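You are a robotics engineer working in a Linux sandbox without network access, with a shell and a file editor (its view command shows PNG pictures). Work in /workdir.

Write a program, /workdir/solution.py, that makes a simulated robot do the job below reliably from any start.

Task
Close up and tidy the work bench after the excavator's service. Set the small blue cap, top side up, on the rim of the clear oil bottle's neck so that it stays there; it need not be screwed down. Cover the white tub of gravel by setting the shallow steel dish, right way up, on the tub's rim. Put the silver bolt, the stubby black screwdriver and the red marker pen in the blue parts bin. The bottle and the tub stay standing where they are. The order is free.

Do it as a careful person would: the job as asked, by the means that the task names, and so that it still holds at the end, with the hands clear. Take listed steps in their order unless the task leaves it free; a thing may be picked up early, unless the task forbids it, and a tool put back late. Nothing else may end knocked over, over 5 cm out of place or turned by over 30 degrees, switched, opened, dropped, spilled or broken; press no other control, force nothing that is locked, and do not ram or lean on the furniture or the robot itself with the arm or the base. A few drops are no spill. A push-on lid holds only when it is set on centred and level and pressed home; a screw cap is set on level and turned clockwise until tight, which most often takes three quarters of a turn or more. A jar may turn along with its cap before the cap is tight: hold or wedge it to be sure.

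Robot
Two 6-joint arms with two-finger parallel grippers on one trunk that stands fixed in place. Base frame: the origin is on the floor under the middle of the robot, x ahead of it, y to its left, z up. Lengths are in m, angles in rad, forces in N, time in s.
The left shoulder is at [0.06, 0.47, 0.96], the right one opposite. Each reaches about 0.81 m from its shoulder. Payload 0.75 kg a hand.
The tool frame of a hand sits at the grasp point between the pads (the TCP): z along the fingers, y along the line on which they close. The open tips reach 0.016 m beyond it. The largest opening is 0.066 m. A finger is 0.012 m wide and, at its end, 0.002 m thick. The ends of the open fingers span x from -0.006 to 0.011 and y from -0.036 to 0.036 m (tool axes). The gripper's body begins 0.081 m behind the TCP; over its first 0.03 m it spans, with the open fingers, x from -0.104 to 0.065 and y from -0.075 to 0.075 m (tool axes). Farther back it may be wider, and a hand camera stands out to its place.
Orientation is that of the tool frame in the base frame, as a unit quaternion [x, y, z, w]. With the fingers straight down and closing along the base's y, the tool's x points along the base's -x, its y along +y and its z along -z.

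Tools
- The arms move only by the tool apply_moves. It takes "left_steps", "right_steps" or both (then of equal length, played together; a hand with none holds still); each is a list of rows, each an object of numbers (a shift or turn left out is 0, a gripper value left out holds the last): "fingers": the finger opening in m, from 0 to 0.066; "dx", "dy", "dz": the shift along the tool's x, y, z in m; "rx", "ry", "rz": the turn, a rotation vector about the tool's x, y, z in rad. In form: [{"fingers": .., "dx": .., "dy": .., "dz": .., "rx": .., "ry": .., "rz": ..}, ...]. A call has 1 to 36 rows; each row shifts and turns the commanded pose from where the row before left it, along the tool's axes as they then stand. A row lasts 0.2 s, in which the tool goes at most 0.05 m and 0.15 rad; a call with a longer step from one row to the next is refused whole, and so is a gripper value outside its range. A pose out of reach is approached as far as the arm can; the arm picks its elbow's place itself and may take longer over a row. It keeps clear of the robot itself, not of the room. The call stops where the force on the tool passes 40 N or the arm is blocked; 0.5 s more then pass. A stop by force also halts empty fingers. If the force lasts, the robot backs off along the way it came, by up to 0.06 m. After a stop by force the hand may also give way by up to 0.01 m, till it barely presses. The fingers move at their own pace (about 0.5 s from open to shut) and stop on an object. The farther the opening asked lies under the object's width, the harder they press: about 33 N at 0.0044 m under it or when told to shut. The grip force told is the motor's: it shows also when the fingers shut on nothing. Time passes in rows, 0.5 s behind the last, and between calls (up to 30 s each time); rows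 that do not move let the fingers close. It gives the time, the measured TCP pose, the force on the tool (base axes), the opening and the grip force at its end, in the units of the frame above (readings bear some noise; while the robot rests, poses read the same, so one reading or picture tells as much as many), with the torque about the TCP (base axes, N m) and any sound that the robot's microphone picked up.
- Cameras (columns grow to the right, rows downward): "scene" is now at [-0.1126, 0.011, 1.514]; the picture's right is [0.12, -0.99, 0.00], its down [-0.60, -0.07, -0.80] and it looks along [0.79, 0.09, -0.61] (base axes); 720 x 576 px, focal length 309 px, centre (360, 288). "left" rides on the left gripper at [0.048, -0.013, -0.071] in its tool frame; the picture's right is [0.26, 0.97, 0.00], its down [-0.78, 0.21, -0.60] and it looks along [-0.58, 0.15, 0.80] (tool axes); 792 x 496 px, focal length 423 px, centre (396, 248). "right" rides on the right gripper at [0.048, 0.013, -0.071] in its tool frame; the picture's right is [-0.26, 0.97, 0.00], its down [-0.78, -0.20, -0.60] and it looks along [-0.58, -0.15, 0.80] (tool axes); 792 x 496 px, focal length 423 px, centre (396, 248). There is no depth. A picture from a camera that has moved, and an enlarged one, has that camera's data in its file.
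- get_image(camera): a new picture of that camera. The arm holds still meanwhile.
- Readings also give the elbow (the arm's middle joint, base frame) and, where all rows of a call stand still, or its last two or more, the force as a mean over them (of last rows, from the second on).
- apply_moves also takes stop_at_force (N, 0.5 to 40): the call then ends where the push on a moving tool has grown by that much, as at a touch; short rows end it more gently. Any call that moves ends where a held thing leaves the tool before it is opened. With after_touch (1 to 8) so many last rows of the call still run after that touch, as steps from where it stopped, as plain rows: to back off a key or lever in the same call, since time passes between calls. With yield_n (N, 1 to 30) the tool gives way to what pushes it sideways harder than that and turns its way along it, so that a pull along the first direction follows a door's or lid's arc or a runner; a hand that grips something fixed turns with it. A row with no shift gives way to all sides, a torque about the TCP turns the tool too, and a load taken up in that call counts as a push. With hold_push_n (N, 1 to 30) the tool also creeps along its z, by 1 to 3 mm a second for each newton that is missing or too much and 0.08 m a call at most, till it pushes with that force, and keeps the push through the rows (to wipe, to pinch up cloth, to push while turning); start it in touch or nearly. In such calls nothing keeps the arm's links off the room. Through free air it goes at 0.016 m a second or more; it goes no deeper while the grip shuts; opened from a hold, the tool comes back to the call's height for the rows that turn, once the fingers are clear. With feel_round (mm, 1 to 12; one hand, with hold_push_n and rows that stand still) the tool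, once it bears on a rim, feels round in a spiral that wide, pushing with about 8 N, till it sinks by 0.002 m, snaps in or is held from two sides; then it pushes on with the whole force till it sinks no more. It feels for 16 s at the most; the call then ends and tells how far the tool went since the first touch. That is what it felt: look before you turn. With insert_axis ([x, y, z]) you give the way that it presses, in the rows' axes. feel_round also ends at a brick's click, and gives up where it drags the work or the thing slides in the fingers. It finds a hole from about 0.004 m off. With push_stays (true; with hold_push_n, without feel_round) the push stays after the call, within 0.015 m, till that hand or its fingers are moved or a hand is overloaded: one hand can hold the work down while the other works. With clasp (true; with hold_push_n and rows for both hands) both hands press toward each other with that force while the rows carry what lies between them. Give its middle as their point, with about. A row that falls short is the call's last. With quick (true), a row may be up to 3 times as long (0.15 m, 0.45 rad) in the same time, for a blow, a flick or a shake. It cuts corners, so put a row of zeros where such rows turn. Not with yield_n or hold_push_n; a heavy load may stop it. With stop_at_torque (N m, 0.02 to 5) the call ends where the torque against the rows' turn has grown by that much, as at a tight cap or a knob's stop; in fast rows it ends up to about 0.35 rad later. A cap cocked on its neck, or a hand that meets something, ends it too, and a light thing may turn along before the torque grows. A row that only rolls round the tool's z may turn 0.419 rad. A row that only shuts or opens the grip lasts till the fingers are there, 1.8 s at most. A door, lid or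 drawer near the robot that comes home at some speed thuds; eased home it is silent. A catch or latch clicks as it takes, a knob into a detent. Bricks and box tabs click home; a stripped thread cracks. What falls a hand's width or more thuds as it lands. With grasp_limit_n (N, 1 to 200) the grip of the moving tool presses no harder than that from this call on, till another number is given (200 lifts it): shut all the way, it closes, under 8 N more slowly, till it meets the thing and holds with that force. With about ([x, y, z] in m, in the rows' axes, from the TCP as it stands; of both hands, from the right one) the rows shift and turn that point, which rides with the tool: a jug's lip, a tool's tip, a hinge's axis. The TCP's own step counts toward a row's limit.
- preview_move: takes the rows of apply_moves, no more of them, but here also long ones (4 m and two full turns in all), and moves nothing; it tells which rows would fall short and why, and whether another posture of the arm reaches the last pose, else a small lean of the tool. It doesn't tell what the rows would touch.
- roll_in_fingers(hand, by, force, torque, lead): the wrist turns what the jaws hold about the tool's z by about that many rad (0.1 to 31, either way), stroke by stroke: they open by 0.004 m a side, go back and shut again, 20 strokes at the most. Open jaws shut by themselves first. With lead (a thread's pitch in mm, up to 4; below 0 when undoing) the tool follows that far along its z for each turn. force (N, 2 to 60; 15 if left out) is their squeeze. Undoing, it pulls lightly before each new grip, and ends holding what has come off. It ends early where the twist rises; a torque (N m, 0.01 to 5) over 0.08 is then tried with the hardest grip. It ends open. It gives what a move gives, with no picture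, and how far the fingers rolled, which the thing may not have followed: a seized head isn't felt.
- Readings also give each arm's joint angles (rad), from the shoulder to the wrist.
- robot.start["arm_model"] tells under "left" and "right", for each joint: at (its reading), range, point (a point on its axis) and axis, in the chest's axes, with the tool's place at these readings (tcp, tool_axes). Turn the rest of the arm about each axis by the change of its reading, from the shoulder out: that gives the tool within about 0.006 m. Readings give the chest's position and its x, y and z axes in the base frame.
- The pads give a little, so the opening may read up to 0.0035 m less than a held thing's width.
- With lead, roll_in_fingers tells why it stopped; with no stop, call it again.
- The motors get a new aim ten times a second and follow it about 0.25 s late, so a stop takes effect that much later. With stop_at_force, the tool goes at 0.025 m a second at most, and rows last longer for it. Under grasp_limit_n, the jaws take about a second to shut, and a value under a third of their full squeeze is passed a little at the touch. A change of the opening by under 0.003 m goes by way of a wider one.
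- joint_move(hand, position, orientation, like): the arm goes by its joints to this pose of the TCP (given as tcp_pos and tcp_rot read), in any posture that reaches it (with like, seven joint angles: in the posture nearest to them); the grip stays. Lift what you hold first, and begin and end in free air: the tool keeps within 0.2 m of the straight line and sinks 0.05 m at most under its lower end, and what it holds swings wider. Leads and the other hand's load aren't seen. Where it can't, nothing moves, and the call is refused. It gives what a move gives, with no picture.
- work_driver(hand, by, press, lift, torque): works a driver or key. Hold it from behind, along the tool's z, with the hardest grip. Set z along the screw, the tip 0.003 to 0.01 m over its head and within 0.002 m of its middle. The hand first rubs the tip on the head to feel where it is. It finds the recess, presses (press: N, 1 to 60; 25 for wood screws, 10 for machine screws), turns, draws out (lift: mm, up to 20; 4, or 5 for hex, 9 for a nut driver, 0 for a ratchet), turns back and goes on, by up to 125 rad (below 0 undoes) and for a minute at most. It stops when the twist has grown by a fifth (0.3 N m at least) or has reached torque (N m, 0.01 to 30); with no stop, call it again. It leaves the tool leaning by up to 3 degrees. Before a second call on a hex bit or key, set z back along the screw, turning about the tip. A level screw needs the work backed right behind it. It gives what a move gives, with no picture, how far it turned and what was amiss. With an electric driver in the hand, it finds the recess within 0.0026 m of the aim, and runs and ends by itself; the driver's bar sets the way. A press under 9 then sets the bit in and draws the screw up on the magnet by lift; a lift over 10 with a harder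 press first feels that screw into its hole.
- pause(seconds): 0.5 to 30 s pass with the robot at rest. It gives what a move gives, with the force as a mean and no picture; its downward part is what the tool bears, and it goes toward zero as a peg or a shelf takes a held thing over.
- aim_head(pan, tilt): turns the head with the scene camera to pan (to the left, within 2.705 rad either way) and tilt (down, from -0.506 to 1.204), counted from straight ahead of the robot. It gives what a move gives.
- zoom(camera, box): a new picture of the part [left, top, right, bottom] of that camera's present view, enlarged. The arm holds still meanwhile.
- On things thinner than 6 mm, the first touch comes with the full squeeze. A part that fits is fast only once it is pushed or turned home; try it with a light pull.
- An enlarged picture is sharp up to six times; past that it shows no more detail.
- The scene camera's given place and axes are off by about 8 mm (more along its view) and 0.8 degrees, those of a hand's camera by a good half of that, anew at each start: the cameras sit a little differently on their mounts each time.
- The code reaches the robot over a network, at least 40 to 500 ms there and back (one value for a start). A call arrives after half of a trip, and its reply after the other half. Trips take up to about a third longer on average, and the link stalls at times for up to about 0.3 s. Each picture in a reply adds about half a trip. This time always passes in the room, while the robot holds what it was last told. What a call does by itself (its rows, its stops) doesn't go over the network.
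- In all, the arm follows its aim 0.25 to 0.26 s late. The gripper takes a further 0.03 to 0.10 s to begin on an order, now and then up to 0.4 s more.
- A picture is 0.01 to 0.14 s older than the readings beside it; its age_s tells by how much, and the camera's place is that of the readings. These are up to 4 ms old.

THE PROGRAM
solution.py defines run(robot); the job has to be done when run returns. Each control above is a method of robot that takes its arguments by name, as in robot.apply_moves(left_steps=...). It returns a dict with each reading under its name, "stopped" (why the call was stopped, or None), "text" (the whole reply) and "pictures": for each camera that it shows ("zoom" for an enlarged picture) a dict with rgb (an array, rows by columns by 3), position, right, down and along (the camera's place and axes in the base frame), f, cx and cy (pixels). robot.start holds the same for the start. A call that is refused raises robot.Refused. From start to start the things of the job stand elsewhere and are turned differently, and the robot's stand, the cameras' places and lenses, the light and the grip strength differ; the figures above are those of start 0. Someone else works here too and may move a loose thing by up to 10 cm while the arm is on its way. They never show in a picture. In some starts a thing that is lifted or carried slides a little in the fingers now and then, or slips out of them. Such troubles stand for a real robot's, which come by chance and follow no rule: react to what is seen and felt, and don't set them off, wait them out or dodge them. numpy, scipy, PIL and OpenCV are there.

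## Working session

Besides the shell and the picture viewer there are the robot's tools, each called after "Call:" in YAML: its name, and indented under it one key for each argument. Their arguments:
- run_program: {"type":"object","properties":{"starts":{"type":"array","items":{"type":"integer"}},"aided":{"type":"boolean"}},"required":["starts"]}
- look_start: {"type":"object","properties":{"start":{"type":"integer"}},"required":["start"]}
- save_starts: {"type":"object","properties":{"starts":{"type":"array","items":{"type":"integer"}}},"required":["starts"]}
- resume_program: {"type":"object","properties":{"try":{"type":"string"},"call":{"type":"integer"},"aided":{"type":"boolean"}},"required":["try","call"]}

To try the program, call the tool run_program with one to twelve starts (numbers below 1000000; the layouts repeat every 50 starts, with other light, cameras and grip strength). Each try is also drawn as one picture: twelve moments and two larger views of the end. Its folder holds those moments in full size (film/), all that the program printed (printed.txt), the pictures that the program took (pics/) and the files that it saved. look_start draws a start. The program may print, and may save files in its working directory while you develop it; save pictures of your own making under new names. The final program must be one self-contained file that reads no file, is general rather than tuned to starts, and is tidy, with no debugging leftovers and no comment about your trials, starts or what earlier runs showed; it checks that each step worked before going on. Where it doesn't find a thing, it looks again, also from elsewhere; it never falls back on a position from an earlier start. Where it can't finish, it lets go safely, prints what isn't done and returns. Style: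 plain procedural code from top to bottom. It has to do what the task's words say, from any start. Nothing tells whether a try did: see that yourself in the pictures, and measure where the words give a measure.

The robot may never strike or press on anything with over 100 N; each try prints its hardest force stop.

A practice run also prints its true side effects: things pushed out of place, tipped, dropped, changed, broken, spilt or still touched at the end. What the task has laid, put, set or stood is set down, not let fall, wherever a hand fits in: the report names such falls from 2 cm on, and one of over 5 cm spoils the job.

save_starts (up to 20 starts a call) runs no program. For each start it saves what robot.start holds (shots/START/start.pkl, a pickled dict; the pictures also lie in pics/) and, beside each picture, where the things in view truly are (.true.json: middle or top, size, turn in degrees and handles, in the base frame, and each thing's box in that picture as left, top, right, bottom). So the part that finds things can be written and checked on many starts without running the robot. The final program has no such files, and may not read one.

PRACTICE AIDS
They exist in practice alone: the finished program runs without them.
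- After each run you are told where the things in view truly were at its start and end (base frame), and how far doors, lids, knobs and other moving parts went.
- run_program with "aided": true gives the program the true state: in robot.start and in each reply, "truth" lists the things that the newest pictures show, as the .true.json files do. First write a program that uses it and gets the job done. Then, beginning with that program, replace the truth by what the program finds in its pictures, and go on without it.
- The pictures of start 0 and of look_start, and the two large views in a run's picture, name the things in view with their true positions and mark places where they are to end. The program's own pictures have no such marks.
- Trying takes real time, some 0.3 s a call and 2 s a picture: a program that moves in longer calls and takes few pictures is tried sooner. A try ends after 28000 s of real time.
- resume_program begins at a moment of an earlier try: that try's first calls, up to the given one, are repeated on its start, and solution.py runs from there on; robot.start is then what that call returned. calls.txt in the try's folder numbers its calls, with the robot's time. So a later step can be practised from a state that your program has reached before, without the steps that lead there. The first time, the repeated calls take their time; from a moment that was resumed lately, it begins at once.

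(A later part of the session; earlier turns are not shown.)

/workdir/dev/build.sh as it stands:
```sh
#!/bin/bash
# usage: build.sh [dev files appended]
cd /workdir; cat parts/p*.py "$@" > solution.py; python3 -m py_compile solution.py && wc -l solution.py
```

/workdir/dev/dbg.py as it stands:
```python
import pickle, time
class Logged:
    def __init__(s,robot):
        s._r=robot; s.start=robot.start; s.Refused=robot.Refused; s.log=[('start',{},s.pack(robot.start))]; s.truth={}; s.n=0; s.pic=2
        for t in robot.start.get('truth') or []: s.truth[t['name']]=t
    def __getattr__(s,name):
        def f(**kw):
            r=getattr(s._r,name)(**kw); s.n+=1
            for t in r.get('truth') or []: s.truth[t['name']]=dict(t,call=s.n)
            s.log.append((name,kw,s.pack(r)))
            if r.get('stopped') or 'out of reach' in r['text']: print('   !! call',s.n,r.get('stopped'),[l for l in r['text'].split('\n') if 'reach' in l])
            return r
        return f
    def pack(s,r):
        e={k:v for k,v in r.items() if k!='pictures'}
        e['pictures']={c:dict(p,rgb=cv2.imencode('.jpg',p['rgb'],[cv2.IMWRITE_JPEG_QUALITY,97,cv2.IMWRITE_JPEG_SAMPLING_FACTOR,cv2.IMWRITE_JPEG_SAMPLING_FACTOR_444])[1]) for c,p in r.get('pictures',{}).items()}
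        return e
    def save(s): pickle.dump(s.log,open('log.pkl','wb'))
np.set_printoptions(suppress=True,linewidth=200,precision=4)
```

```bash
cd /workdir && cut -c1-190 runs/039_start143/trace.txt | head -90
```

```text
    40 find bin 1 None err [ 3.  -0.9  0.5] yaw -0 tilt 0/0 0.84/1.00/0.8* | 0.75/1.00/0.7* | 0.62/1.00/0.7
    40 find tub 1 None NOT FOUND T[tub 0.540 -0.100 0.943 yaw -90 tilt 0 @40] 0.37/1.00/0.7 | 0.33/1.00/0.2 | 0.29/1.00/0.3
    40 find tub 10 left NOT FOUND T[tub 0.540 -0.100 0.943 yaw -90 tilt 0 @40] 0.40/1.00/0.5 | 0.40/1.00/0.5 | 0.40/0.59/0.6
    40 find bottle 1 None err [ 1.2 -1.3  0. ] yaw 0 tilt 0/0 0.67/1.00/0.8* | 0.67/1.00/0.8* | 0.61/1.00/0.8*
    40 find dish 1 None NOT FOUND T[dish 0.539 -0.094 0.996 yaw -70 tilt 0 @40] 0.36/1.00/0.3 | 0.35/1.00/0.4 | 0.35/1.00/0.2
    40 find dish 10 left NOT FOUND T[dish 0.539 -0.094 0.996 yaw -70 tilt 0 @40] 0.40/0.51/0.0 | 0.39/0.56/0.3 | 0.41/0.28/0.0
    40 find marker 1 None err [0.1 1.2 1. ] yaw 2 tilt 0/162 0.82/0.87/0.7* | 0.61/1.00/0.7 | 0.66/0.80/0.7
    40 find screwdriver 1 None NOT FOUND T[screwdriver 0.541 0.258 0.920 yaw 110 tilt 0 @40] 0.42/0.87/0.5 | 0.40/0.94/0.7 | 0.36/1.00/0.2
    40 find screwdriver 10 left NOT FOUND T[screwdriver 0.541 0.258 0.920 yaw 110 tilt 0 @40] 0.72/0.34/0.9 | 0.56/0.57/0.7 | 0.56/0.53/0.8
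    40 find bolt 1 None NOT FOUND T[bolt 0.624 0.229 0.913 yaw -56 tilt 0 @40] 0.51/1.00/0.1 | 0.50/1.00/0.1 | 0.39/1.00/0.2
    40 find bolt 10 left err [-130.2 -347.5   -6.5] yaw -35 tilt 0/0 0.62/0.72/1.0* | 0.50/1.00/0.7 | 0.50/1.00/0.7
    40 find cap 1 None NOT FOUND T[cap 0.487 -0.231 1.086 yaw -69 tilt 0 @40] 0.33/0.81/0.1 | 0.30/0.81/0.1 | 0.26/1.00/0.1
    40 find cap 10 left NOT FOUND T[cap 0.487 -0.231 1.086 yaw -69 tilt 0 @40] 0.46/0.42/1.0 | 0.38/0.53/0.4 | 0.35/0.41/0.4
    40 survey [] missing ['cap', 'dish', 'tub', 'screwdriver'] cpu 53 MB 496 t 985.9
    40 RAKE plan marker 1 left 0.1 T[marker 0.616 0.474 0.908 yaw -88 tilt 162 @40]
    42 expect marker left sc 0.90 sh 0.88 there err [-0.4  0.8  1. ] yaw 0 tilt 0/162
    43 aim [ 1.4 -0.2] above 42.6
    47 lower left 0.1 T[marker 0.616 0.474 0.908 yaw -88 tilt 162 @47] 
    48 aim [-0.3  0.5] above 6.7
    49 expect marker left sc 0.91 sh 0.69 there err [-0.3  0.5  1. ] yaw 1 tilt 0/162
    53 lower left 6.4 T[marker 0.616 0.474 0.908 yaw -88 tilt 162 @53] 
    56 let go T[marker 0.612 0.474 0.909 yaw -88 tilt 162 @56] T[bin 0.560 0.260 0.962 yaw -90 tilt 0 @56]
    66 find tub 1 None NOT FOUND T[tub 0.540 -0.100 0.943 yaw -90 tilt 0 @66] 0.37/1.00/0.8 | 0.34/1.00/0.2 | 0.33/1.00/0.3
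    66 find tub 0  NOT FOUND T[tub 0.540 -0.100 0.943 yaw -90 tilt 0 @66] 
    66 find dish 1 None NOT FOUND T[dish 0.539 -0.094 0.996 yaw -70 tilt 0 @66] 0.36/1.00/0.2 | 0.35/1.00/0.3 | 0.34/1.00/0.3
    66 find dish 0  NOT FOUND T[dish 0.539 -0.094 0.996 yaw -70 tilt 0 @66] 
    66 find screwdriver 1 None NOT FOUND T[screwdriver 0.541 0.258 0.920 yaw 110 tilt 0 @66] 0.42/0.89/0.4 | 0.38/0.95/0.6 | 0.34/1.00/0.2
    66 find screwdriver 0  NOT FOUND T[screwdriver 0.541 0.258 0.920 yaw 110 tilt 0 @66] 
    66 expect bolt None sc 0.19 sh 1.00 GONE err [-130.7 -346.7   -6.5] yaw -18 tilt 0/0
    66 find bolt 1 None NOT FOUND T[bolt 0.624 0.229 0.913 yaw -56 tilt 0 @66] 0.51/1.00/0.1 | 0.50/1.00/0.1 | 0.49/1.00/0.0
    66 find cap 1 None NOT FOUND T[cap 0.487 -0.231 1.086 yaw -69 tilt 0 @66] 0.28/0.84/0.1 | 0.28/1.00/0.2 | 0.25/1.00/0.1
    66 find cap 0  NOT FOUND T[cap 0.487 -0.231 1.086 yaw -69 tilt 0 @66] 
    66 survey [] missing ['cap', 'dish', 'tub', 'screwdriver', 'bolt'] cpu 62 MB 496 t 1059.2
    66 RAKE plan marker 1 left 0.1 T[marker 0.612 0.474 0.909 yaw -88 tilt 162 @66]
    69 expect marker left sc 0.88 sh 0.78 there err [-1.2  0.6  0. ] yaw 0 tilt 0/162
    70 aim [-0.2 -1.8] above 44.4
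    75 lower left -0.2 T[marker 0.612 0.474 0.909 yaw -88 tilt 162 @75] 
    77 aim [-0.2  0.6] above 3.7
    78 expect marker left sc 0.86 sh 0.70 there err [-1.2  0.6  0. ] yaw 0 tilt 0/162
    82 lower left 0.1 T[marker 0.612 0.474 0.909 yaw -88 tilt 162 @82] 
    85 let go T[marker 0.591 0.474 0.909 yaw -87 tilt 162 @85] T[bin 0.560 0.260 0.962 yaw -90 tilt 0 @85]
    94 find tub 1 None NOT FOUND T[tub 0.540 -0.100 0.943 yaw -90 tilt 0 @94] 0.37/1.00/0.8 | 0.33/1.00/0.3 | 0.32/1.00/0.3
    94 find tub 0  NOT FOUND T[tub 0.540 -0.100 0.943 yaw -90 tilt 0 @94] 
    94 find dish 1 None NOT FOUND T[dish 0.539 -0.094 0.996 yaw -70 tilt 0 @94] 0.38/1.00/0.2 | 0.36/1.00/0.4 | 0.35/1.00/0.3
    94 find dish 0  NOT FOUND T[dish 0.539 -0.094 0.996 yaw -70 tilt 0 @94] 
    94 find screwdriver 1 None NOT FOUND T[screwdriver 0.541 0.258 0.920 yaw 110 tilt 0 @94] 0.41/1.00/0.4 | 0.40/1.00/0.6 | 0.39/1.00/0.3
    94 find screwdriver 0  NOT FOUND T[screwdriver 0.541 0.258 0.920 yaw 110 tilt 0 @94] 
    94 find bolt 1 None NOT FOUND T[bolt 0.624 0.229 0.913 yaw -56 tilt 0 @94] 0.51/1.00/0.1 | 0.51/1.00/0.1 | 0.49/1.00/0.0
    94 find bolt 0  NOT FOUND T[bolt 0.624 0.229 0.913 yaw -56 tilt 0 @94] 
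    94 find cap 1 None NOT FOUND T[cap 0.487 -0.231 1.086 yaw -69 tilt 0 @94] 0.27/1.00/0.0 | 0.26/1.00/0.2 | 0.26/1.00/0.1
    94 find cap 0  NOT FOUND T[cap 0.487 -0.231 1.086 yaw -69 tilt 0 @94] 
    94 survey [] missing ['cap', 'dish', 'tub', 'screwdriver', 'bolt'] cpu 71 MB 496 t 1106.7
    94 RAKE plan marker 1 left 0.1 T[marker 0.591 0.474 0.909 yaw -87 tilt 162 @94]
    98 expect marker left sc 0.86 sh 0.81 there err [-1.2 -0.3  0. ] yaw 0 tilt 0/162
    99 aim [ 1.2 -0.4] above 50.3
   103 lower left -0.1 T[marker 0.591 0.474 0.909 yaw -87 tilt 162 @103] 
   104 aim [1.1 0.1] above 7.6
   105 expect marker left sc 0.81 sh 0.76 there err [-1.4  0.1  0. ] yaw 0 tilt 0/162
   109 lower left -2.4 T[marker 0.591 0.473 0.909 yaw -87 tilt 162 @109] 
   112 let go T[marker 0.568 0.468 0.910 yaw -79 tilt 90 @112] T[bin 0.560 0.260 0.962 yaw -90 tilt 0 @112]
   121 find tub 1 None NOT FOUND T[tub 0.540 -0.100 0.943 yaw -90 tilt 0 @121] 0.37/1.00/0.7 | 0.33/1.00/0.2 | 0.32/1.00/0.4
   121 find tub 0  NOT FOUND T[tub 0.540 -0.100 0.943 yaw -90 tilt 0 @121] 
   121 find dish 1 None NOT FOUND T[dish 0.539 -0.094 0.996 yaw -70 tilt 0 @121] 0.36/1.00/0.2 | 0.34/1.00/0.3 | 0.34/1.00/0.3
   121 find dish 0  NOT FOUND T[dish 0.539 -0.094 0.996 yaw -70 tilt 0 @121] 
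   121 expect marker None sc 0.24 sh 0.89 GONE err [27.8 10.6 -1. ] yaw -11 tilt 0/90
   121 find marker 1 None err [-0.   0.5 -1. ] yaw 2 tilt 0/90 0.86/0.86/0.9* | 0.64/0.79/0.9 | 0.58/1.00/0.9
   121 find screwdriver 1 None NOT FOUND T[screwdriver 0.541 0.258 0.920 yaw 110 tilt 0 @121] 0.40/1.00/0.4 | 0.39/1.00/0.4 | 0.38/1.00/0.7
   121 find screwdriver 0  NOT FOUND T[screwdriver 0.541 0.258 0.920 yaw 110 tilt 0 @121] 
   121 find bolt 1 None NOT FOUND T[bolt 0.624 0.229 0.913 yaw -56 tilt 0 @121] 0.51/1.00/0.1 | 0.50/1.00/0.1 | 0.50/1.00/0.0
   121 find bolt 0  NOT FOUND T[bolt 0.624 0.229 0.913 yaw -56 tilt 0 @121] 
   121 find cap 1 None NOT FOUND T[cap 0.487 -0.231 1.086 yaw -69 tilt 0 @121] 0.27/1.00/0.2 | 0.26/1.00/0.1 | 0.26/1.00/0.1
   121 find cap 0  NOT FOUND T[cap 0.487 -0.231 1.086 yaw -69 tilt 0 @121] 
   121 survey [] missing ['cap', 'dish', 'tub', 'screwdriver', 'bolt'] cpu 83 MB 496 t 1153.9
PLAN 121 marker left bin 4.3 [ 0.21 -0.35 -0.19 -0.43  0.02  0.05 -0.    1.02 -0.02  0.    0.    0.  ] T[marker 0.568 0.468 0.910 yaw -79 tilt 90 @121]
   123 expect marker left sc 0.88 sh 0.56 there err [-0.7  1.  -1. ] yaw 1 tilt 0/90
   124 aim [-0.5 -0.7] above 46.4
   128 lower left 0.1 T[marker 0.568 0.468 0.910 yaw -79 tilt 90 @128] 
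   129 aim [-0.3 -0.1] above 7.9
   130 expect marker left sc 0.85 sh 0.51 there err [-0.8  1.4 -1. ] yaw 1 tilt 0/90
   133 lower left -0.5 T[marker 0.568 0.468 0.910 yaw -79 tilt 90 @133] 
   135 held marker err [-0.3  0.4 -1.6] yaw -0 tilt 1/88 gap 0.0164
   135 placing [ 0.046 -0.001  1.057 -0.016  0.     0.002] fall 2
   138 held marker err [ 1.2  0.9 -0.8] yaw -0 tilt 16/73 gap 0.0164
   139 expect bin None sc 0.84 sh 0.85 there err [ 3.  -0.9  0.5] yaw -0 tilt 0/0
   139 aim [ 1.5 -0.1] above 142.0
   141 expect bin None sc 0.84 sh 0.79 there err [ 2.9 -1.   0.5] yaw 0 tilt 0/0
   141 aim [0.8 0.3] above 45.6
   146 lower left -0.2 T[marker 0.518 0.259 0.924 yaw -119 tilt 89 @146] T[bin 0.560 0.260 0.962 yaw -90 tilt 0 @146]
   151 aim [ 1.  -0.7] above 5.5
   157 lower left 2.0 T[marker 0.514 0.259 0.919 yaw -119 tilt 90 @157] T[bin 0.560 0.260 0.962 yaw -90 tilt 0 @157]
```

```bash
cd /workdir && rm -rf /tmp/parts_v13 && cp -r parts /tmp/parts_v13 && dev/build.sh dev/dbg.py dev/trace.py; df -h /workdir | tail -1
```

```text
1974 solution.py
/dev/vda        252G   11G   71G  14% /
```

Call:
run_program:
  starts: [143,190,191,192,193,194,195,199,204,205,206,207]
  aided: true

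```text
start 143: the program ran to its end; ended at 540 s after 293 calls; force stops 6, the hardest at 40 N; side effects: none; picture: runs/040_start143/film.png
truly, at the start (base frame, m): lid middle [0.54, -0.4, 0.908], turned -90.0 degrees; bottle of hydraulic oil middle [0.484, -0.23, 0.994], turned -81.0 degrees; steel parts dish middle [0.626, 0.068, 0.921], turned -17.0 degrees; tub of model gravel middle [0.54, -0.1, 0.943], turned -90.0 degrees; marker pen middle [0.538, 0.43, 0.909], turned -82.0 degrees; parts bin middle [0.56, 0.26, 0.962], turned -90.0 degrees; stubby screwdriver middle [0.374, 0.104, 0.916], turned 98.0 degrees; bolt middle [0.427, -0.119, 0.909], turned -53.0 degrees; kitchen scale tare button middle [0.634, 0.455, 0.919], slid to -0.0 (shut 0.0, open 0.002)
truly, at the end (base frame, m): lid middle [0.485, -0.23, 1.086], turned -70.0 degrees; bottle of hydraulic oil middle [0.485, -0.23, 0.994], turned -81.0 degrees; steel parts dish middle [0.537, -0.097, 0.996], turned -73.0 degrees; tub of model gravel middle [0.539, -0.099, 0.943], turned -89.0 degrees; marker pen middle [0.54, 0.254, 0.913], turned -54.0 degrees; parts bin middle [0.56, 0.26, 0.962], turned -90.0 degrees; stubby screwdriver middle [0.588, 0.272, 0.92], turned -82.0 degrees
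truly, parts that move: kitchen scale tare button slides from 0 (shut) to 2 (open) mm: -0 at the start, -0 to -0 on the way, -0 at the end; left bench drawer slides from 0 (shut) to 340 (open) mm: 0 at the start, 0 to 0 on the way, 0 at the end; charger start key slides from 0 (shut) to 2 (open) mm: -0 at the start, -0 to -0 on the way, -0 at the end; right bench drawer slides from 0 (shut) to 340 (open) mm: 0 at the start, 0 to 0 on the way, 0 at the end; oil flow dial turns from -120 (shut) to 120 (open) degrees: 0 at the start, 0 to 0 on the way, 0 at the end; transmitter power switch slides from -12 (shut) to 0 (open) mm: -0 at the start, -0 to -0 on the way, -0 at the end; right stick sideways turns from 0 (shut) to 25 (open) degrees: -0 at the start, -0 to -0 on the way, -0 at the end; right stick turns from 0 (shut) to 25 (open) degrees: 0 at the start, 0 to 0 on the way, 0 at the end
All done.

start 190: the program ran to its end; ended at 516 s after 386 calls; force stops 0; side effects: none; picture: runs/040_start190/film.png
truly, at the start (base frame, m): lid middle [0.44, -0.4, 0.908], turned -90.0 degrees; bottle of hydraulic oil middle [0.325, -0.217, 0.994], turned -87.0 degrees; steel parts dish middle [0.549, 0.058, 0.921], turned -1.0 degrees; tub of model gravel middle [0.486, -0.11, 0.943], turned -6.0 degrees; marker pen middle [0.38, 0.438, 0.909], turned 6.0 degrees; parts bin middle [0.525, 0.27, 0.962], turned -178.0 degrees; stubby screwdriver middle [0.405, -0.007, 0.916], turned 175.0 degrees; bolt middle [0.321, -0.027, 0.909], turned -118.0 degrees; kitchen scale tare button middle [0.534, 0.455, 0.919], slid to -0.0 (shut 0.0, open 0.002); kitchen scale middle [0.62, 0.51, 0.909], turned -90.0 degrees; left bench drawer middle [0.418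, 0.315, 0.789], slid to 0.0 (shut 0.0, open 0.34); right bench drawer middle [0.418, -0.27, 0.789], slid to 0.0 (shut 0.0, open 0.34)
truly, at the end (base frame, m): lid middle [0.325, -0.217, 1.086], turned -57.0 degrees; bottle of hydraulic oil middle [0.325, -0.217, 0.994], turned -87.0 degrees; steel parts dish middle [0.484, -0.103, 0.996], turned -70.0 degrees; tub of model gravel middle [0.486, -0.11, 0.943], turned -6.0 degrees; parts bin middle [0.525, 0.27, 0.962], turned -178.0 degrees; kitchen scale middle [0.62, 0.51, 0.909], turned -90.0 degrees
truly, parts that move: kitchen scale tare button slides from 0 (shut) to 2 (open) mm: -0 at the start, -0 to -0 on the way, -0 at the end; left bench drawer slides from 0 (shut) to 340 (open) mm: 0 at the start, 0 to 0 on the way, 0 at the end; right bench drawer slides from 0 (shut) to 340 (open) mm: 0 at the start, 0 to 0 on the way, 0 at the end; charger start key slides from 0 (shut) to 2 (open) mm: -0 at the start, -0 to -0 on the way, -0 at the end; oil flow dial turns from -120 (shut) to 120 (open) degrees: 0 at the start, 0 to 0 on the way, 0 at the end; transmitter power switch slides from -12 (shut) to 0 (open) mm: -0 at the start, -0 to -0 on the way, -0 at the end; right stick turns from 0 (shut) to 25 (open) degrees: 0 at the start, 0 to 0 on the way, 0 at the end; left stick turns from 0 (shut) to 25 (open) degrees: 0 at the start, 0 to 0 on the way, 0 at the end
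Trying again: the cap does not come to rest where it should.
All done.

start 191: the program ran to its end; ended at 459 s after 343 calls; force stops 0; side effects: none; picture: runs/040_start191/film.png
truly, at the start (base frame, m): lid middle [0.54, -0.35, 0.908], turned -90.0 degrees; bottle of hydraulic oil middle [0.567, -0.253, 0.994], turned 1.0 degrees; steel parts dish middle [0.63, 0.098, 0.921], turned 1.0 degrees; tub of model gravel middle [0.612, -0.103, 0.943], turned 170.0 degrees; marker pen middle [0.525, 0.603, 0.909], turned 67.0 degrees; parts bin middle [0.625, 0.289, 0.962], turned 90.0 degrees; stubby screwdriver middle [0.479, 0.145, 0.916], turned 109.0 degrees; bolt middle [0.378, 0.158, 0.909], turned -137.0 degrees; kitchen scale tare button middle [0.634, 0.505, 0.919], slid to -0.0 (shut 0.0, open 0.002); left bench drawer middle [0.518, 0.365, 0.789], slid to 0.0 (shut 0.0, open 0.34)
truly, at the end (base frame, m): lid middle [0.567, -0.253, 1.086], turned -77.0 degrees; bottle of hydraulic oil middle [0.567, -0.253, 0.994], turned 1.0 degrees; steel parts dish middle [0.614, -0.102, 0.996], turned -21.0 degrees; tub of model gravel middle [0.612, -0.103, 0.943], turned 170.0 degrees; parts bin middle [0.625, 0.289, 0.962], turned 90.0 degrees; stubby screwdriver middle [0.639, 0.299, 0.925], turned -104.0 degrees
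truly, parts that move: kitchen scale tare button slides from 0 (shut) to 2 (open) mm: -0 at the start, -0 to -0 on the way, -0 at the end; left bench drawer slides from 0 (shut) to 340 (open) mm: 0 at the start, 0 to 0 on the way, 0 at the end; charger start key slides from 0 (shut) to 2 (open) mm: -0 at the start, -0 to -0 on the way, -0 at the end; oil flow dial turns from -120 (shut) to 120 (open) degrees: 0 at the start, 0 to 0 on the way, 0 at the end; right bench drawer slides from 0 (shut) to 340 (open) mm: 0 at the start, 0 to 0 on the way, 0 at the end; transmitter power switch slides from -12 (shut) to 0 (open) mm: -0 at the start, -0 to -0 on the way, -0 at the end; right stick turns from 0 (shut) to 25 (open) degrees: 0 at the start, 0 to 0 on the way, 0 at the end; right stick sideways turns from 0 (shut) to 25 (open) degrees: -0 at the start, -0 to -0 on the way, -0 at the end
Starting over: the marker is not where it was.
All done.

start 192: the program ran to its end; ended at 575 s after 356 calls; force stops 0; side effects: none; picture: runs/040_start192/film.png
truly, at the start (base frame, m): lid middle [0.44, -0.5, 0.908], turned -90.0 degrees; bottle of hydraulic oil middle [0.476, -0.344, 0.994], turned -166.0 degrees; steel parts dish middle [0.502, -0.035, 0.921], turned -94.0 degrees; tub of model gravel middle [0.331, -0.261, 0.943], turned -47.0 degrees; marker pen middle [0.287, 0.399, 0.909], turned -121.0 degrees; parts bin middle [0.351, 0.171, 0.962], turned -86.0 degrees; stubby screwdriver middle [0.307, -0.054, 0.916], turned 146.0 degrees; bolt middle [0.335, -0.138, 0.909], turned 155.0 degrees; kitchen scale tare button middle [0.534, 0.355, 0.919], slid to -0.0 (shut 0.0, open 0.002); kitchen scale middle [0.62, 0.41, 0.909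], turned -90.0 degrees
truly, at the end (base frame, m): lid middle [0.478, -0.347, 1.086], turned -68.0 degrees; bottle of hydraulic oil middle [0.478, -0.347, 0.994], turned -166.0 degrees; steel parts dish middle [0.339, -0.262, 0.996], turned -119.0 degrees; tub of model gravel middle [0.331, -0.261, 0.943], turned -47.0 degrees; marker pen middle [0.372, 0.201, 0.913], turned -55.0 degrees; parts bin middle [0.348, 0.201, 0.962], turned -86.0 degrees; stubby screwdriver middle [0.31, 0.198, 0.92], turned 107.0 degrees; bolt middle [0.357, 0.175, 0.91], turned 109.0 degrees; kitchen scale middle [0.62, 0.41, 0.909], turned -90.0 degrees; right bench drawer middle [0.418, -0.37, 0.789], slid to 0.0 (shut 0.0, open 0.34)
truly, parts that move: kitchen scale tare button slides from 0 (shut) to 2 (open) mm: -0 at the start, -0 to -0 on the way, -0 at the end; right bench drawer slides from 0 (shut) to 340 (open) mm: 0 at the start, 0 to 0 on the way, 0 at the end; left bench drawer slides from 0 (shut) to 340 (open) mm: 0 at the start, 0 to 0 on the way, 0 at the end; charger start key slides from 0 (shut) to 2 (open) mm: -0 at the start, -0 to -0 on the way, -0 at the end; oil flow dial turns from -120 (shut) to 120 (open) degrees: 0 at the start, 0 to 0 on the way, 0 at the end; right stick sideways turns from 0 (shut) to 25 (open) degrees: -0 at the start, -0 to -0 on the way, -0 at the end; right stick turns from 0 (shut) to 25 (open) degrees: 0 at the start, 0 to 0 on the way, 0 at the end; transmitter power switch slides from -12 (shut) to 0 (open) mm: -0 at the start, -0 to -0 on the way, -0 at the end
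Starting over: the bolt has slipped out of the fingers.
All done.

start 193: the program ran to its end; ended at 520 s after 314 calls; force stops 2, the hardest at 40 N; side effects: none; picture: runs/040_start193/film.png
truly, at the start (base frame, m): lid middle [0.54, -0.4, 0.908], turned -90.0 degrees; bottle of hydraulic oil middle [0.484, -0.23, 0.994], turned -81.0 degrees; steel parts dish middle [0.626, 0.068, 0.921], turned -17.0 degrees; tub of model gravel middle [0.54, -0.1, 0.943], turned -90.0 degrees; marker pen middle [0.538, 0.43, 0.909], turned -82.0 degrees; parts bin middle [0.56, 0.26, 0.962], turned -90.0 degrees; stubby screwdriver middle [0.374, 0.104, 0.916], turned 98.0 degrees; bolt middle [0.427, -0.119, 0.909], turned -53.0 degrees; kitchen scale tare button middle [0.634, 0.455, 0.919], slid to -0.0 (shut 0.0, open 0.002)
truly, at the end (base frame, m): lid middle [0.486, -0.23, 1.086], turned -69.0 degrees; bottle of hydraulic oil middle [0.486, -0.23, 0.994], turned -81.0 degrees; steel parts dish middle [0.538, -0.094, 0.996], turned -57.0 degrees; tub of model gravel middle [0.54, -0.1, 0.943], turned -90.0 degrees; marker pen middle [0.591, 0.258, 0.913], turned -52.0 degrees; parts bin middle [0.56, 0.26, 0.962], turned -90.0 degrees; stubby screwdriver middle [0.531, 0.258, 0.92], turned 100.0 degrees
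truly, parts that move: kitchen scale tare button slides from 0 (shut) to 2 (open) mm: -0 at the start, -0 to -0 on the way, -0 at the end; left bench drawer slides from 0 (shut) to 340 (open) mm: 0 at the start, 0 to 0 on the way, 0 at the end; charger start key slides from 0 (shut) to 2 (open) mm: -0 at the start, -0 to -0 on the way, -0 at the end; right bench drawer slides from 0 (shut) to 340 (open) mm: 0 at the start, 0 to 0 on the way, 0 at the end; oil flow dial turns from -120 (shut) to 120 (open) degrees: 0 at the start, 0 to 0 on the way, 0 at the end; transmitter power switch slides from -12 (shut) to 0 (open) mm: -0 at the start, -0 to -0 on the way, -0 at the end; right stick sideways turns from 0 (shut) to 25 (open) degrees: -0 at the start, -0 to -0 on the way, -0 at the end; right stick turns from 0 (shut) to 25 (open) degrees: 0 at the start, 0 to 0 on the way, 0 at the end
All done.

start 194: the program ran to its end; ended at 669 s after 413 calls; force stops 0; side effects: none; picture: runs/040_start194/film.png
truly, at the start (base frame, m): lid middle [0.54, -0.3, 0.908], turned -90.0 degrees; bottle of hydraulic oil middle [0.407, -0.187, 0.994], turned -23.0 degrees; steel parts dish middle [0.62, 0.16, 0.921], turned -90.0 degrees; tub of model gravel middle [0.459, 0.027, 0.943], turned -101.0 degrees; marker pen middle [0.518, 0.539, 0.909], turned -27.0 degrees; parts bin middle [0.548, 0.404, 0.962], turned -88.0 degrees; stubby screwdriver middle [0.504, 0.22, 0.916], turned 91.0 degrees; bolt middle [0.417, 0.141, 0.909], turned -17.0 degrees
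truly, at the end (base frame, m): lid middle [0.411, -0.188, 1.086], turned -68.0 degrees; bottle of hydraulic oil middle [0.411, -0.188, 0.994], turned -23.0 degrees; steel parts dish middle [0.46, 0.027, 0.996], turned -69.0 degrees; tub of model gravel middle [0.46, 0.03, 0.943], turned -98.0 degrees; marker pen middle [0.518, 0.539, 0.909], turned -27.0 degrees; parts bin middle [0.491, 0.373, 0.962], turned -88.0 degrees; stubby screwdriver middle [0.478, 0.367, 0.92], turned 103.0 degrees; bolt middle [0.413, 0.389, 0.91], turned 88.0 degrees
truly, parts that move: left bench drawer slides from 0 (shut) to 340 (open) mm: 0 at the start, 0 to 0 on the way, 0 at the end; kitchen scale tare button slides from 0 (shut) to 2 (open) mm: -0 at the start, -0 to -0 on the way, -0 at the end; charger start key slides from 0 (shut) to 2 (open) mm: -0 at the start, -0 to -0 on the way, -0 at the end; oil flow dial turns from -120 (shut) to 120 (open) degrees: 0 at the start, 0 to 0 on the way, 0 at the end; transmitter power switch slides from -12 (shut) to 0 (open) mm: -0 at the start, -0 to -0 on the way, -0 at the end; right stick turns from 0 (shut) to 25 (open) degrees: 0 at the start, 0 to 0 on the way, 0 at the end; right stick sideways turns from 0 (shut) to 25 (open) degrees: -0 at the start, -0 to -0 on the way, -0 at the end; right bench drawer slides from 0 (shut) to 340 (open) mm: 0 at the start, 0 to 0 on the way, 0 at the end
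Left for later: the marker is nowhere to be seen.
Trying again: the bin has moved.
Left for later: the marker is nowhere to be seen.
Left for later: the marker is nowhere to be seen.
Not done: the marker has not been set down at the bin.

start 195: the program ran to its end; ended at 444 s after 337 calls; force stops 0; side effects: none; picture: runs/040_start195/film.png
truly, at the start (base frame, m): lid middle [0.44, -0.3, 0.908], turned -90.0 degrees; bottle of hydraulic oil middle [0.323, -0.221, 0.994], turned 137.0 degrees; steel parts dish middle [0.509, 0.161, 0.921], turned -100.0 degrees; tub of model gravel middle [0.362, -0.078, 0.943], turned -67.0 degrees; marker pen middle [0.304, 0.482, 0.909], turned 166.0 degrees; parts bin middle [0.522, 0.391, 0.962], turned 69.0 degrees; stubby screwdriver middle [0.296, 0.175, 0.916], turned 2.0 degrees; bolt middle [0.31, 0.081, 0.909], turned -91.0 degrees
truly, at the end (base frame, m): lid middle [0.323, -0.221, 1.086], turned -114.0 degrees; bottle of hydraulic oil middle [0.323, -0.221, 0.994], turned 137.0 degrees; steel parts dish middle [0.363, -0.078, 0.996], turned -123.0 degrees; tub of model gravel middle [0.362, -0.078, 0.943], turned -67.0 degrees; parts bin middle [0.522, 0.391, 0.962], turned 69.0 degrees; stubby screwdriver middle [0.562, 0.383, 0.92], turned -113.0 degrees; left bench drawer middle [0.418, 0.415, 0.789], slid to 0.0 (shut 0.0, open 0.34)
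truly, parts that move: left bench drawer slides from 0 (shut) to 340 (open) mm: 0 at the start, 0 to 0 on the way, 0 at the end; charger start key slides from 0 (shut) to 2 (open) mm: -0 at the start, -0 to -0 on the way, -0 at the end; oil flow dial turns from -120 (shut) to 120 (open) degrees: 0 at the start, 0 to 0 on the way, 0 at the end; transmitter power switch slides from -12 (shut) to 0 (open) mm: -0 at the start, -0 to -0 on the way, -0 at the end; right stick turns from 0 (shut) to 25 (open) degrees: 0 at the start, 0 to 0 on the way, 0 at the end; right stick sideways turns from 0 (shut) to 25 (open) degrees: -0 at the start, -0 to -0 on the way, -0 at the end; right track lever turns from 0 (shut) to 25 (open) degrees: 0 at the start, 0 to 0 on the way, 0 at the end; left track lever turns from 0 (shut) to 25 (open) degrees: 0 at the start, 0 to 0 on the way, 0 at the end
Starting over: the bolt has slipped out of the fingers.
Starting over: the dish is not where it was.
All done.

start 199: the program ran to its end; ended at 842 s after 490 calls; force stops 0; side effects: nut dish bolt8 on the floor; picture: runs/040_start199/film.png
truly, at the start (base frame, m): lid middle [0.49, -0.45, 0.908], turned -90.0 degrees; bottle of hydraulic oil middle [0.56, -0.312, 0.994], turned 121.0 degrees; steel parts dish middle [0.57, 0.01, 0.921], turned -90.0 degrees; tub of model gravel middle [0.551, -0.156, 0.943], turned -154.0 degrees; marker pen middle [0.378, 0.428, 0.909], turned -145.0 degrees; parts bin middle [0.51, 0.21, 0.962], turned -90.0 degrees; stubby screwdriver middle [0.393, 0.098, 0.916], turned -6.0 degrees; bolt middle [0.33, -0.093, 0.909], turned 109.0 degrees; kitchen scale tare button middle [0.584, 0.405, 0.919], slid to -0.0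 (shut 0.0, open 0.002); right bench drawer middle [0.468, -0.32, 0.789], slid to 0.0 (shut 0.0, open 0.34); kitchen scale middle [0.67, 0.46, 0.909], turned -90.0 degrees
truly, at the end (base frame, m): lid middle [0.56, -0.312, 1.086], turned -88.0 degrees; bottle of hydraulic oil middle [0.56, -0.312, 0.994], turned 121.0 degrees; steel parts dish middle [0.55, -0.156, 0.996], turned -90.0 degrees; tub of model gravel middle [0.551, -0.156, 0.943], turned -154.0 degrees; marker pen middle [0.487, 0.208, 0.913], turned -59.0 degrees; parts bin middle [0.51, 0.21, 0.962], turned -90.0 degrees; stubby screwdriver middle [0.542, 0.202, 0.92], turned -85.0 degrees; kitchen scale tare button middle [0.584, 0.405, 0.919], slid to -0.0 (shut 0.0, open 0.002)
truly, parts that move: kitchen scale tare button slides from 0 (shut) to 2 (open) mm: -0 at the start, -0 to -0 on the way, -0 at the end; right bench drawer slides from 0 (shut) to 340 (open) mm: 0 at the start, 0 to 0 on the way, 0 at the end; left bench drawer slides from 0 (shut) to 340 (open) mm: 0 at the start, 0 to 0 on the way, 0 at the end; charger start key slides from 0 (shut) to 2 (open) mm: -0 at the start, -0 to -0 on the way, -0 at the end; oil flow dial turns from -120 (shut) to 120 (open) degrees: 0 at the start, 0 to 0 on the way, 0 at the end; transmitter power switch slides from -12 (shut) to 0 (open) mm: -0 at the start, -0 to -0 on the way, -0 at the end; right stick sideways turns from 0 (shut) to 25 (open) degrees: -0 at the start, -0 to -0 on the way, -0 at the end; right stick turns from 0 (shut) to 25 (open) degrees: 0 at the start, 0 to 0 on the way, 0 at the end
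Starting over: the bolt has slipped out of the fingers.
Left for later: the bolt is nowhere to be seen.
Trying again: the cap does not come to rest where it should.
Left for later: the bolt is nowhere to be seen.
Left for later: the bolt is nowhere to be seen.
Not done: the bolt has not been set down at the bin.

start 204: the program ran to its end; ended at 558 s after 339 calls; force stops 0; side effects: none; picture: runs/040_start204/film.png
truly, at the start (base frame, m): lid middle [0.49, -0.35, 0.908], turned -90.0 degrees; bottle of hydraulic oil middle [0.335, -0.176, 0.994], turned 46.0 degrees; steel parts dish middle [0.57, 0.11, 0.921], turned -90.0 degrees; tub of model gravel middle [0.503, -0.077, 0.943], turned 114.0 degrees; marker pen middle [0.433, 0.487, 0.909], turned 151.0 degrees; parts bin middle [0.438, 0.299, 0.962], turned -85.0 degrees; stubby screwdriver middle [0.35, 0.151, 0.916], turned 76.0 degrees; bolt middle [0.356, 0.021, 0.909], turned -88.0 degrees; kitchen scale tare button middle [0.584, 0.505, 0.919], slid to -0.0 (shut 0.0, open 0.002); left bench drawer middle [0.468, 0.365, 0.789], slid to 0.0 (shut 0.0, open 0.34)
truly, at the end (base frame, m): lid middle [0.338, -0.174, 1.086], turned -58.0 degrees; bottle of hydraulic oil middle [0.338, -0.174, 0.994], turned 46.0 degrees; steel parts dish middle [0.503, -0.071, 0.996], turned -163.0 degrees; tub of model gravel middle [0.503, -0.077, 0.943], turned 114.0 degrees; marker pen middle [0.456, 0.299, 0.913], turned 127.0 degrees; parts bin middle [0.438, 0.299, 0.962], turned -85.0 degrees; stubby screwdriver middle [0.406, 0.298, 0.92], turned 103.0 degrees; bolt middle [0.502, 0.3, 0.913], turned -55.0 degrees; left bench drawer middle [0.468, 0.365, 0.789],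 slid to 0.0 (shut 0.0, open 0.34)
truly, parts that move: kitchen scale tare button slides from 0 (shut) to 2 (open) mm: -0 at the start, -0 to -0 on the way, -0 at the end; left bench drawer slides from 0 (shut) to 340 (open) mm: 0 at the start, 0 to 0 on the way, 0 at the end; charger start key slides from 0 (shut) to 2 (open) mm: -0 at the start, -0 to -0 on the way, -0 at the end; oil flow dial turns from -120 (shut) to 120 (open) degrees: 0 at the start, 0 to 0 on the way, 0 at the end; transmitter power switch slides from -12 (shut) to 0 (open) mm: -0 at the start, -0 to -0 on the way, -0 at the end; right stick turns from 0 (shut) to 25 (open) degrees: 0 at the start, 0 to 0 on the way, 0 at the end; right bench drawer slides from 0 (shut) to 340 (open) mm: 0 at the start, 0 to 0 on the way, 0 at the end; right stick sideways turns from 0 (shut) to 25 (open) degrees: -0 at the start, -0 to -0 on the way, -0 at the end
Starting over: the screwdriver is not where it was.
Starting over: the screwdriver has moved.
All done.

start 205: the program ran to its end; ended at 426 s after 296 calls; force stops 0; side effects: none; picture: runs/040_start205/film.png
truly, at the start (base frame, m): bottle of hydraulic oil middle [0.42, -0.379, 0.994], turned 154.0 degrees; steel parts dish middle [0.62, 0.01, 0.921], turned -90.0 degrees; tub of model gravel middle [0.58, -0.171, 0.943], turned -50.0 degrees; marker pen middle [0.416, 0.358, 0.909], turned -174.0 degrees; parts bin middle [0.576, 0.228, 0.962], turned -87.0 degrees; stubby screwdriver middle [0.474, 0.091, 0.916], turned -165.0 degrees; bolt middle [0.467, -0.014, 0.909], turned -100.0 degrees; kitchen scale tare button middle [0.634, 0.405, 0.919], slid to -0.0 (shut 0.0, open 0.002)
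truly, at the end (base frame, m): lid middle [0.42, -0.379, 1.086], turned -151.0 degrees; bottle of hydraulic oil middle [0.42, -0.379, 0.994], turned 154.0 degrees; steel parts dish middle [0.581, -0.17, 0.996], turned -104.0 degrees; tub of model gravel middle [0.58, -0.171, 0.943], turned -50.0 degrees; marker pen middle [0.595, 0.235, 0.912], turned 121.0 degrees; parts bin middle [0.576, 0.228, 0.962], turned -87.0 degrees; stubby screwdriver middle [0.554, 0.229, 0.92], turned 108.0 degrees; bolt middle [0.509, 0.195, 0.913], turned -97.0 degrees
truly, parts that move: kitchen scale tare button slides from 0 (shut) to 2 (open) mm: -0 at the start, -0 to -0 on the way, -0 at the end; left bench drawer slides from 0 (shut) to 340 (open) mm: 0 at the start, 0 to 0 on the way, 0 at the end; right bench drawer slides from 0 (shut) to 340 (open) mm: 0 at the start, 0 to 0 on the way, 0 at the end; charger start key slides from 0 (shut) to 2 (open) mm: -0 at the start, -0 to -0 on the way, -0 at the end
All done.

start 206: the program ran to its end; ended at 473 s after 307 calls; force stops 0; side effects: none; picture: runs/040_start206/film.png
truly, at the start (base frame, m): lid middle [0.49, -0.4, 0.908], turned -90.0 degrees; bottle of hydraulic oil middle [0.44, -0.235, 0.994], turned -74.0 degrees; steel parts dish middle [0.559, 0.066, 0.921], turned -72.0 degrees; tub of model gravel middle [0.49, -0.1, 0.943], turned -90.0 degrees; marker pen middle [0.399, 0.557, 0.909], turned -24.0 degrees; parts bin middle [0.427, 0.358, 0.962], turned -164.0 degrees; stubby screwdriver middle [0.393, 0.015, 0.916], turned 103.0 degrees; bolt middle [0.321, 0.032, 0.909], turned -97.0 degrees; left bench drawer middle [0.468, 0.315, 0.789], slid to 0.0 (shut 0.0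, open 0.34); kitchen scale middle [0.67, 0.51, 0.909], turned -90.0 degrees
truly, at the end (base frame, m): lid middle [0.442, -0.236, 1.086], turned -67.0 degrees; bottle of hydraulic oil middle [0.442, -0.236, 0.994], turned -74.0 degrees; steel parts dish middle [0.488, -0.096, 0.996], turned -142.0 degrees; tub of model gravel middle [0.49, -0.1, 0.943], turned -90.0 degrees; parts bin middle [0.427, 0.358, 0.962], turned -164.0 degrees; stubby screwdriver middle [0.42, 0.39, 0.92], turned -155.0 degrees
truly, parts that move: left bench drawer slides from 0 (shut) to 340 (open) mm: 0 at the start, 0 to 0 on the way, 0 at the end; kitchen scale tare button slides from 0 (shut) to 2 (open) mm: -0 at the start, -0 to -0 on the way, -0 at the end; charger start key slides from 0 (shut) to 2 (open) mm: -0 at the start, -0 to -0 on the way, -0 at the end; right bench drawer slides from 0 (shut) to 340 (open) mm: 0 at the start, 0 to 0 on the way, 0 at the end; oil flow dial turns from -120 (shut) to 120 (open) degrees: 0 at the start, 0 to 0 on the way, 0 at the end; transmitter power switch slides from -12 (shut) to 0 (open) mm: -0 at the start, -0 to -0 on the way, -0 at the end; right stick turns from 0 (shut) to 25 (open) degrees: 0 at the start, 0 to 0 on the way, 0 at the end; right stick sideways turns from 0 (shut) to 25 (open) degrees: -0 at the start, -0 to -0 on the way, -0 at the end
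All done.

start 207: the program ran to its end; ended at 527 s after 346 calls; force stops 0; side effects: none; picture: runs/040_start207/film.png
truly, at the start (base frame, m): lid middle [0.44, -0.4, 0.908], turned -90.0 degrees; bottle of hydraulic oil middle [0.38, -0.22, 0.994], turned 8.0 degrees; steel parts dish middle [0.51, 0.06, 0.921], turned -90.0 degrees; tub of model gravel middle [0.493, -0.089, 0.943], turned -4.0 degrees; marker pen middle [0.418, 0.507, 0.909], turned -143.0 degrees; parts bin middle [0.435, 0.292, 0.962], turned -88.0 degrees; stubby screwdriver middle [0.29, 0.123, 0.916], turned 110.0 degrees; bolt middle [0.331, -0.051, 0.909], turned -138.0 degrees; kitchen scale tare button middle [0.534, 0.455, 0.919], slid to -0.0 (shut 0.0, open 0.002); kitchen scale middle [0.62, 0.51, 0.909], turned -90.0 degrees; left bench drawer middle [0.418, 0.315, 0.789], slid to 0.0 (shut 0.0, open 0.34); right bench drawer middle [0.418, -0.27, 0.789], slid to 0.0 (shut 0.0, open 0.34)
truly, at the end (base frame, m): lid middle [0.383, -0.221, 1.086], turned -63.0 degrees; bottle of hydraulic oil middle [0.383, -0.221, 0.994], turned 8.0 degrees; steel parts dish middle [0.492, -0.092, 0.996], turned -162.0 degrees; tub of model gravel middle [0.493, -0.089, 0.943], turned -4.0 degrees; marker pen middle [0.431, 0.295, 0.913], turned 121.0 degrees; parts bin middle [0.435, 0.292, 0.962], turned -88.0 degrees; stubby screwdriver middle [0.46, 0.298, 0.926], turned -114.0 degrees; bolt middle [0.402, 0.281, 0.911], turned 108.0 degrees; kitchen scale middle [0.62, 0.51, 0.909], turned -90.0 degrees; left bench drawer middle [0.418, 0.315, 0.789], slid to 0.0 (shut 0.0, open 0.34)
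truly, parts that move: kitchen scale tare button slides from 0 (shut) to 2 (open) mm: -0 at the start, -0 to -0 on the way, -0 at the end; left bench drawer slides from 0 (shut) to 340 (open) mm: 0 at the start, 0 to 0 on the way, 0 at the end; right bench drawer slides from 0 (shut) to 340 (open) mm: 0 at the start, 0 to 0 on the way, 0 at the end; charger start key slides from 0 (shut) to 2 (open) mm: -0 at the start, -0 to -0 on the way, -0 at the end; oil flow dial turns from -120 (shut) to 120 (open) degrees: 0 at the start, 0 to 0 on the way, 0 at the end; transmitter power switch slides from -12 (shut) to 0 (open) mm: -0 at the start, -0 to -0 on the way, -0 at the end; right stick turns from 0 (shut) to 25 (open) degrees: 0 at the start, 0 to 0 on the way, 0 at the end; left stick turns from 0 (shut) to 25 (open) degrees: 0 at the start, 0 to 0 on the way, 0 at the end
Starting over: the screwdriver is not where it was.
All done.
```

```bash
cd /workdir && grep -n "marker" runs/040_start194/trace.txt | cut -c1-190 | head -30; echo; grep -n -A22 "PLAN.*bolt" runs/040_start199/trace.txt | cut -c1-190 | head -50; grep -c RAKE runs/040_*/trace.txt
```

```text
5:    43 find marker 1 None NOT FOUND T[marker 0.518 0.539 0.909 yaw -27 tilt 0 @43] 0.90/0.46/1.0 | 0.90/0.46/1.0 | 0.50/0.56/0.0
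6:    43 find marker 10 left NOT FOUND T[marker 0.518 0.539 0.909 yaw -27 tilt 0 @43] 0.67/0.91/0.8 | 0.48/0.64/0.8 | 0.45/0.85/0.7
10:    43 survey [] missing ['marker'] cpu 38 MB 459 t 64.7
12:    45 find marker 1 left NOT FOUND T[marker 0.518 0.539 0.909 yaw -27 tilt 0 @45] 
13:    70 find marker 10 left NOT FOUND T[marker 0.518 0.539 0.909 yaw -27 tilt 0 @70] 0.55/0.48/1.0 | 0.52/0.34/0.8 | 0.49/0.36/0.8
14:Left for later: the marker is nowhere to be seen.
15:    78 find marker 1 None NOT FOUND T[marker 0.518 0.539 0.909 yaw -27 tilt 0 @78] 0.91/0.46/1.0 | 0.89/0.46/1.0 | 0.91/0.45/1.0
16:    78 find marker 0  NOT FOUND T[marker 0.518 0.539 0.909 yaw -27 tilt 0 @78] 
17:    78 survey [] missing ['marker'] cpu 56 MB 459 t 160.9
32:   108 find marker 1 None NOT FOUND T[marker 0.518 0.539 0.909 yaw -27 tilt 0 @108] 0.43/0.78/0.0 | 0.44/0.68/0.0 | 0.44/0.69/0.0
33:   108 find marker 0  NOT FOUND T[marker 0.518 0.539 0.909 yaw -27 tilt 0 @108] 
34:   108 survey [] missing ['marker', 'screwdriver'] cpu 67 MB 459 t 216.6
47:   128 find marker 1 left NOT FOUND T[marker 0.518 0.539 0.909 yaw -27 tilt 0 @128] 0.36/0.97/0.1 | 0.28/1.00/0.0 | 0.27/0.93/0.0
49:   137 find marker 1 None NOT FOUND T[marker 0.518 0.539 0.909 yaw -27 tilt 0 @137] 0.44/0.69/0.0 | 0.42/0.78/0.0 | 0.36/0.91/0.1
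50:   137 find marker 0  NOT FOUND T[marker 0.518 0.539 0.909 yaw -27 tilt 0 @137] 
51:   137 survey ['screwdriver'] missing ['marker'] cpu 73 MB 459 t 255.7
71:   177 find marker 1 left NOT FOUND T[marker 0.518 0.539 0.909 yaw -27 tilt 0 @177] 0.27/0.74/0.0 | 0.27/0.82/0.1 | 0.26/0.84/0.0
74:   186 find marker 1 None NOT FOUND T[marker 0.518 0.539 0.909 yaw -27 tilt 0 @186] 0.44/0.68/0.0 | 0.44/0.70/0.0 | 0.43/0.78/0.0
75:   186 find marker 0  NOT FOUND T[marker 0.518 0.539 0.909 yaw -27 tilt 0 @186] 
76:   186 survey ['screwdriver', 'bolt'] missing ['marker'] cpu 84 MB 459 t 323.4
94:   239 find marker 1 None NOT FOUND T[marker 0.518 0.539 0.909 yaw -27 tilt 0 @239] 0.43/0.78/0.0 | 0.43/0.70/0.0 | 0.43/0.68/0.0
95:   239 find marker 0  NOT FOUND T[marker 0.518 0.539 0.909 yaw -27 tilt 0 @239] 
96:   239 survey ['screwdriver', 'bolt'] missing ['marker'] cpu 93 MB 459 t 391.7
114:   289 find marker 1 None NOT FOUND T[marker 0.518 0.539 0.909 yaw -27 tilt 0 @289] 0.43/0.70/0.0 | 0.42/0.78/0.0 | 0.43/0.68/0.0
115:   289 find marker 0  NOT FOUND T[marker 0.518 0.539 0.909 yaw -27 tilt 0 @289] 
116:   289 survey ['screwdriver', 'bolt', 'dish'] missing ['marker'] cpu 103 MB 459 t 456.8
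142:   343 find marker 1 None NOT FOUND T[marker 0.518 0.539 0.909 yaw -27 tilt 0 @343] 0.43/0.70/0.0 | 0.42/0.78/0.0 | 0.36/0.91/0.1
143:   343 find marker 0  NOT FOUND T[marker 0.518 0.539 0.909 yaw -27 tilt 0 @343] 
144:   343 survey ['screwdriver', 'bolt', 'dish', 'cap'] missing ['marker'] cpu 110 MB 459 t 518.9
146:   345 find marker 1 left NOT FOUND T[marker 0.518 0.539 0.909 yaw -27 tilt 0 @345] 0.27/1.00/0.0 | 0.26/0.93/0.0 | 0.24/1.00/0.0

54:PLAN 146 bolt left bin 1.6 [-0.46  0.93 -0.42 -0.28 -0.    0.06  0.02 -1.56  0.14 -0.28  0.    0.  ] T[bolt 0.330 -0.093 0.909 yaw 109 tilt 0 @146]
55-   150 expect bolt left sc 0.77 sh 1.00 there err [ 0.1  2.  -2.5] yaw 2 tilt 0/0
56-   152 aim [ 0.6 -1.8] above 35.1
57-   156 lower left -1.3 T[bolt 0.330 -0.093 0.909 yaw 109 tilt 0 @156] 
58-   156 aim [-0.8  0.1] above 6.7
59-   157 expect bolt left sc 0.78 sh 1.00 there err [ 0.   1.7 -2.5] yaw 2 tilt 0/0
60-   161 lower left -0.5 T[bolt 0.330 -0.093 0.909 yaw 109 tilt 0 @161] 
61-   163 held bolt err [ 0.9  2.7 -2.5] yaw 1 tilt 3/4 gap 0.0082
62-   163 placing [ 0.057  0.021 -1.471  0.122 -0.283  0.002] fall 11
63-   !! call 165 stopped in row 1 (left hand): the held thing left the tool; the commanded pose is now the measured one []
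64-   165 gap 0.0002 T[bolt 0.816 -0.352 0.022 yaw -42 tilt 96 @165]
65-Starting over: the bolt has slipped out of the fingers.
66-   167 let go T[bolt 0.899 -0.315 0.006 yaw -65 tilt 119 @167] T[bin 0.510 0.210 0.962 yaw -90 tilt 0 @167]
67-   177 find bolt 1 None NOT FOUND T[bolt 0.899 -0.315 0.006 yaw -65 tilt 119 @177] 0.47/1.00/0.2 | 0.46/1.00/0.1 | 0.45/1.00/0.1
68-   177 find bolt 0  NOT FOUND T[bolt 0.899 -0.315 0.006 yaw -65 tilt 119 @177] 
69-   177 survey ['marker', 'screwdriver'] missing ['bolt'] cpu 60 MB 501 t 309.7
70-   180 expect bin left sc 0.86 sh 0.72 there err [ 2.5 -0.1  0.5] yaw 0 tilt 0/0
71-   180 find marker 1 left err [1.6 1.5 0. ] yaw 1 tilt 0/0 0.82/0.86/0.1* | 0.83/0.84/0.1* | 0.67/0.85/0.1*
72-   180 find screwdriver 1 left err [ 0.5 -0.2 -2.1] yaw -0 tilt 9/0 0.85/1.00/0.0* | 0.82/1.00/0.0* | 0.78/1.00/0.0*
73-   180 find bolt 1 left NOT FOUND T[bolt 0.899 -0.315 0.006 yaw -65 tilt 119 @180] 0.46/0.69/0.0 | 0.45/0.71/0.0 | 0.45/0.63/0.0
74-   188 miss 12
75-   204 find bolt 10 left NOT FOUND T[bolt 0.899 -0.315 0.006 yaw -65 tilt 119 @204] 0.54/1.00/0.4 | 0.53/1.00/0.5 | 0.53/1.00/0.5
76-Left for later: the bolt is nowhere to be seen.
runs/040_start143/trace.txt:0
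runs/040_start190/trace.txt:0
runs/040_start191/trace.txt:0
runs/040_start192/trace.txt:0
runs/040_start193/trace.txt:0
runs/040_start194/trace.txt:0
runs/040_start195/trace.txt:0
runs/040_start199/trace.txt:0
runs/040_start204/trace.txt:0
runs/040_start205/trace.txt:0
runs/040_start206/trace.txt:0
runs/040_start207/trace.txt:0
```

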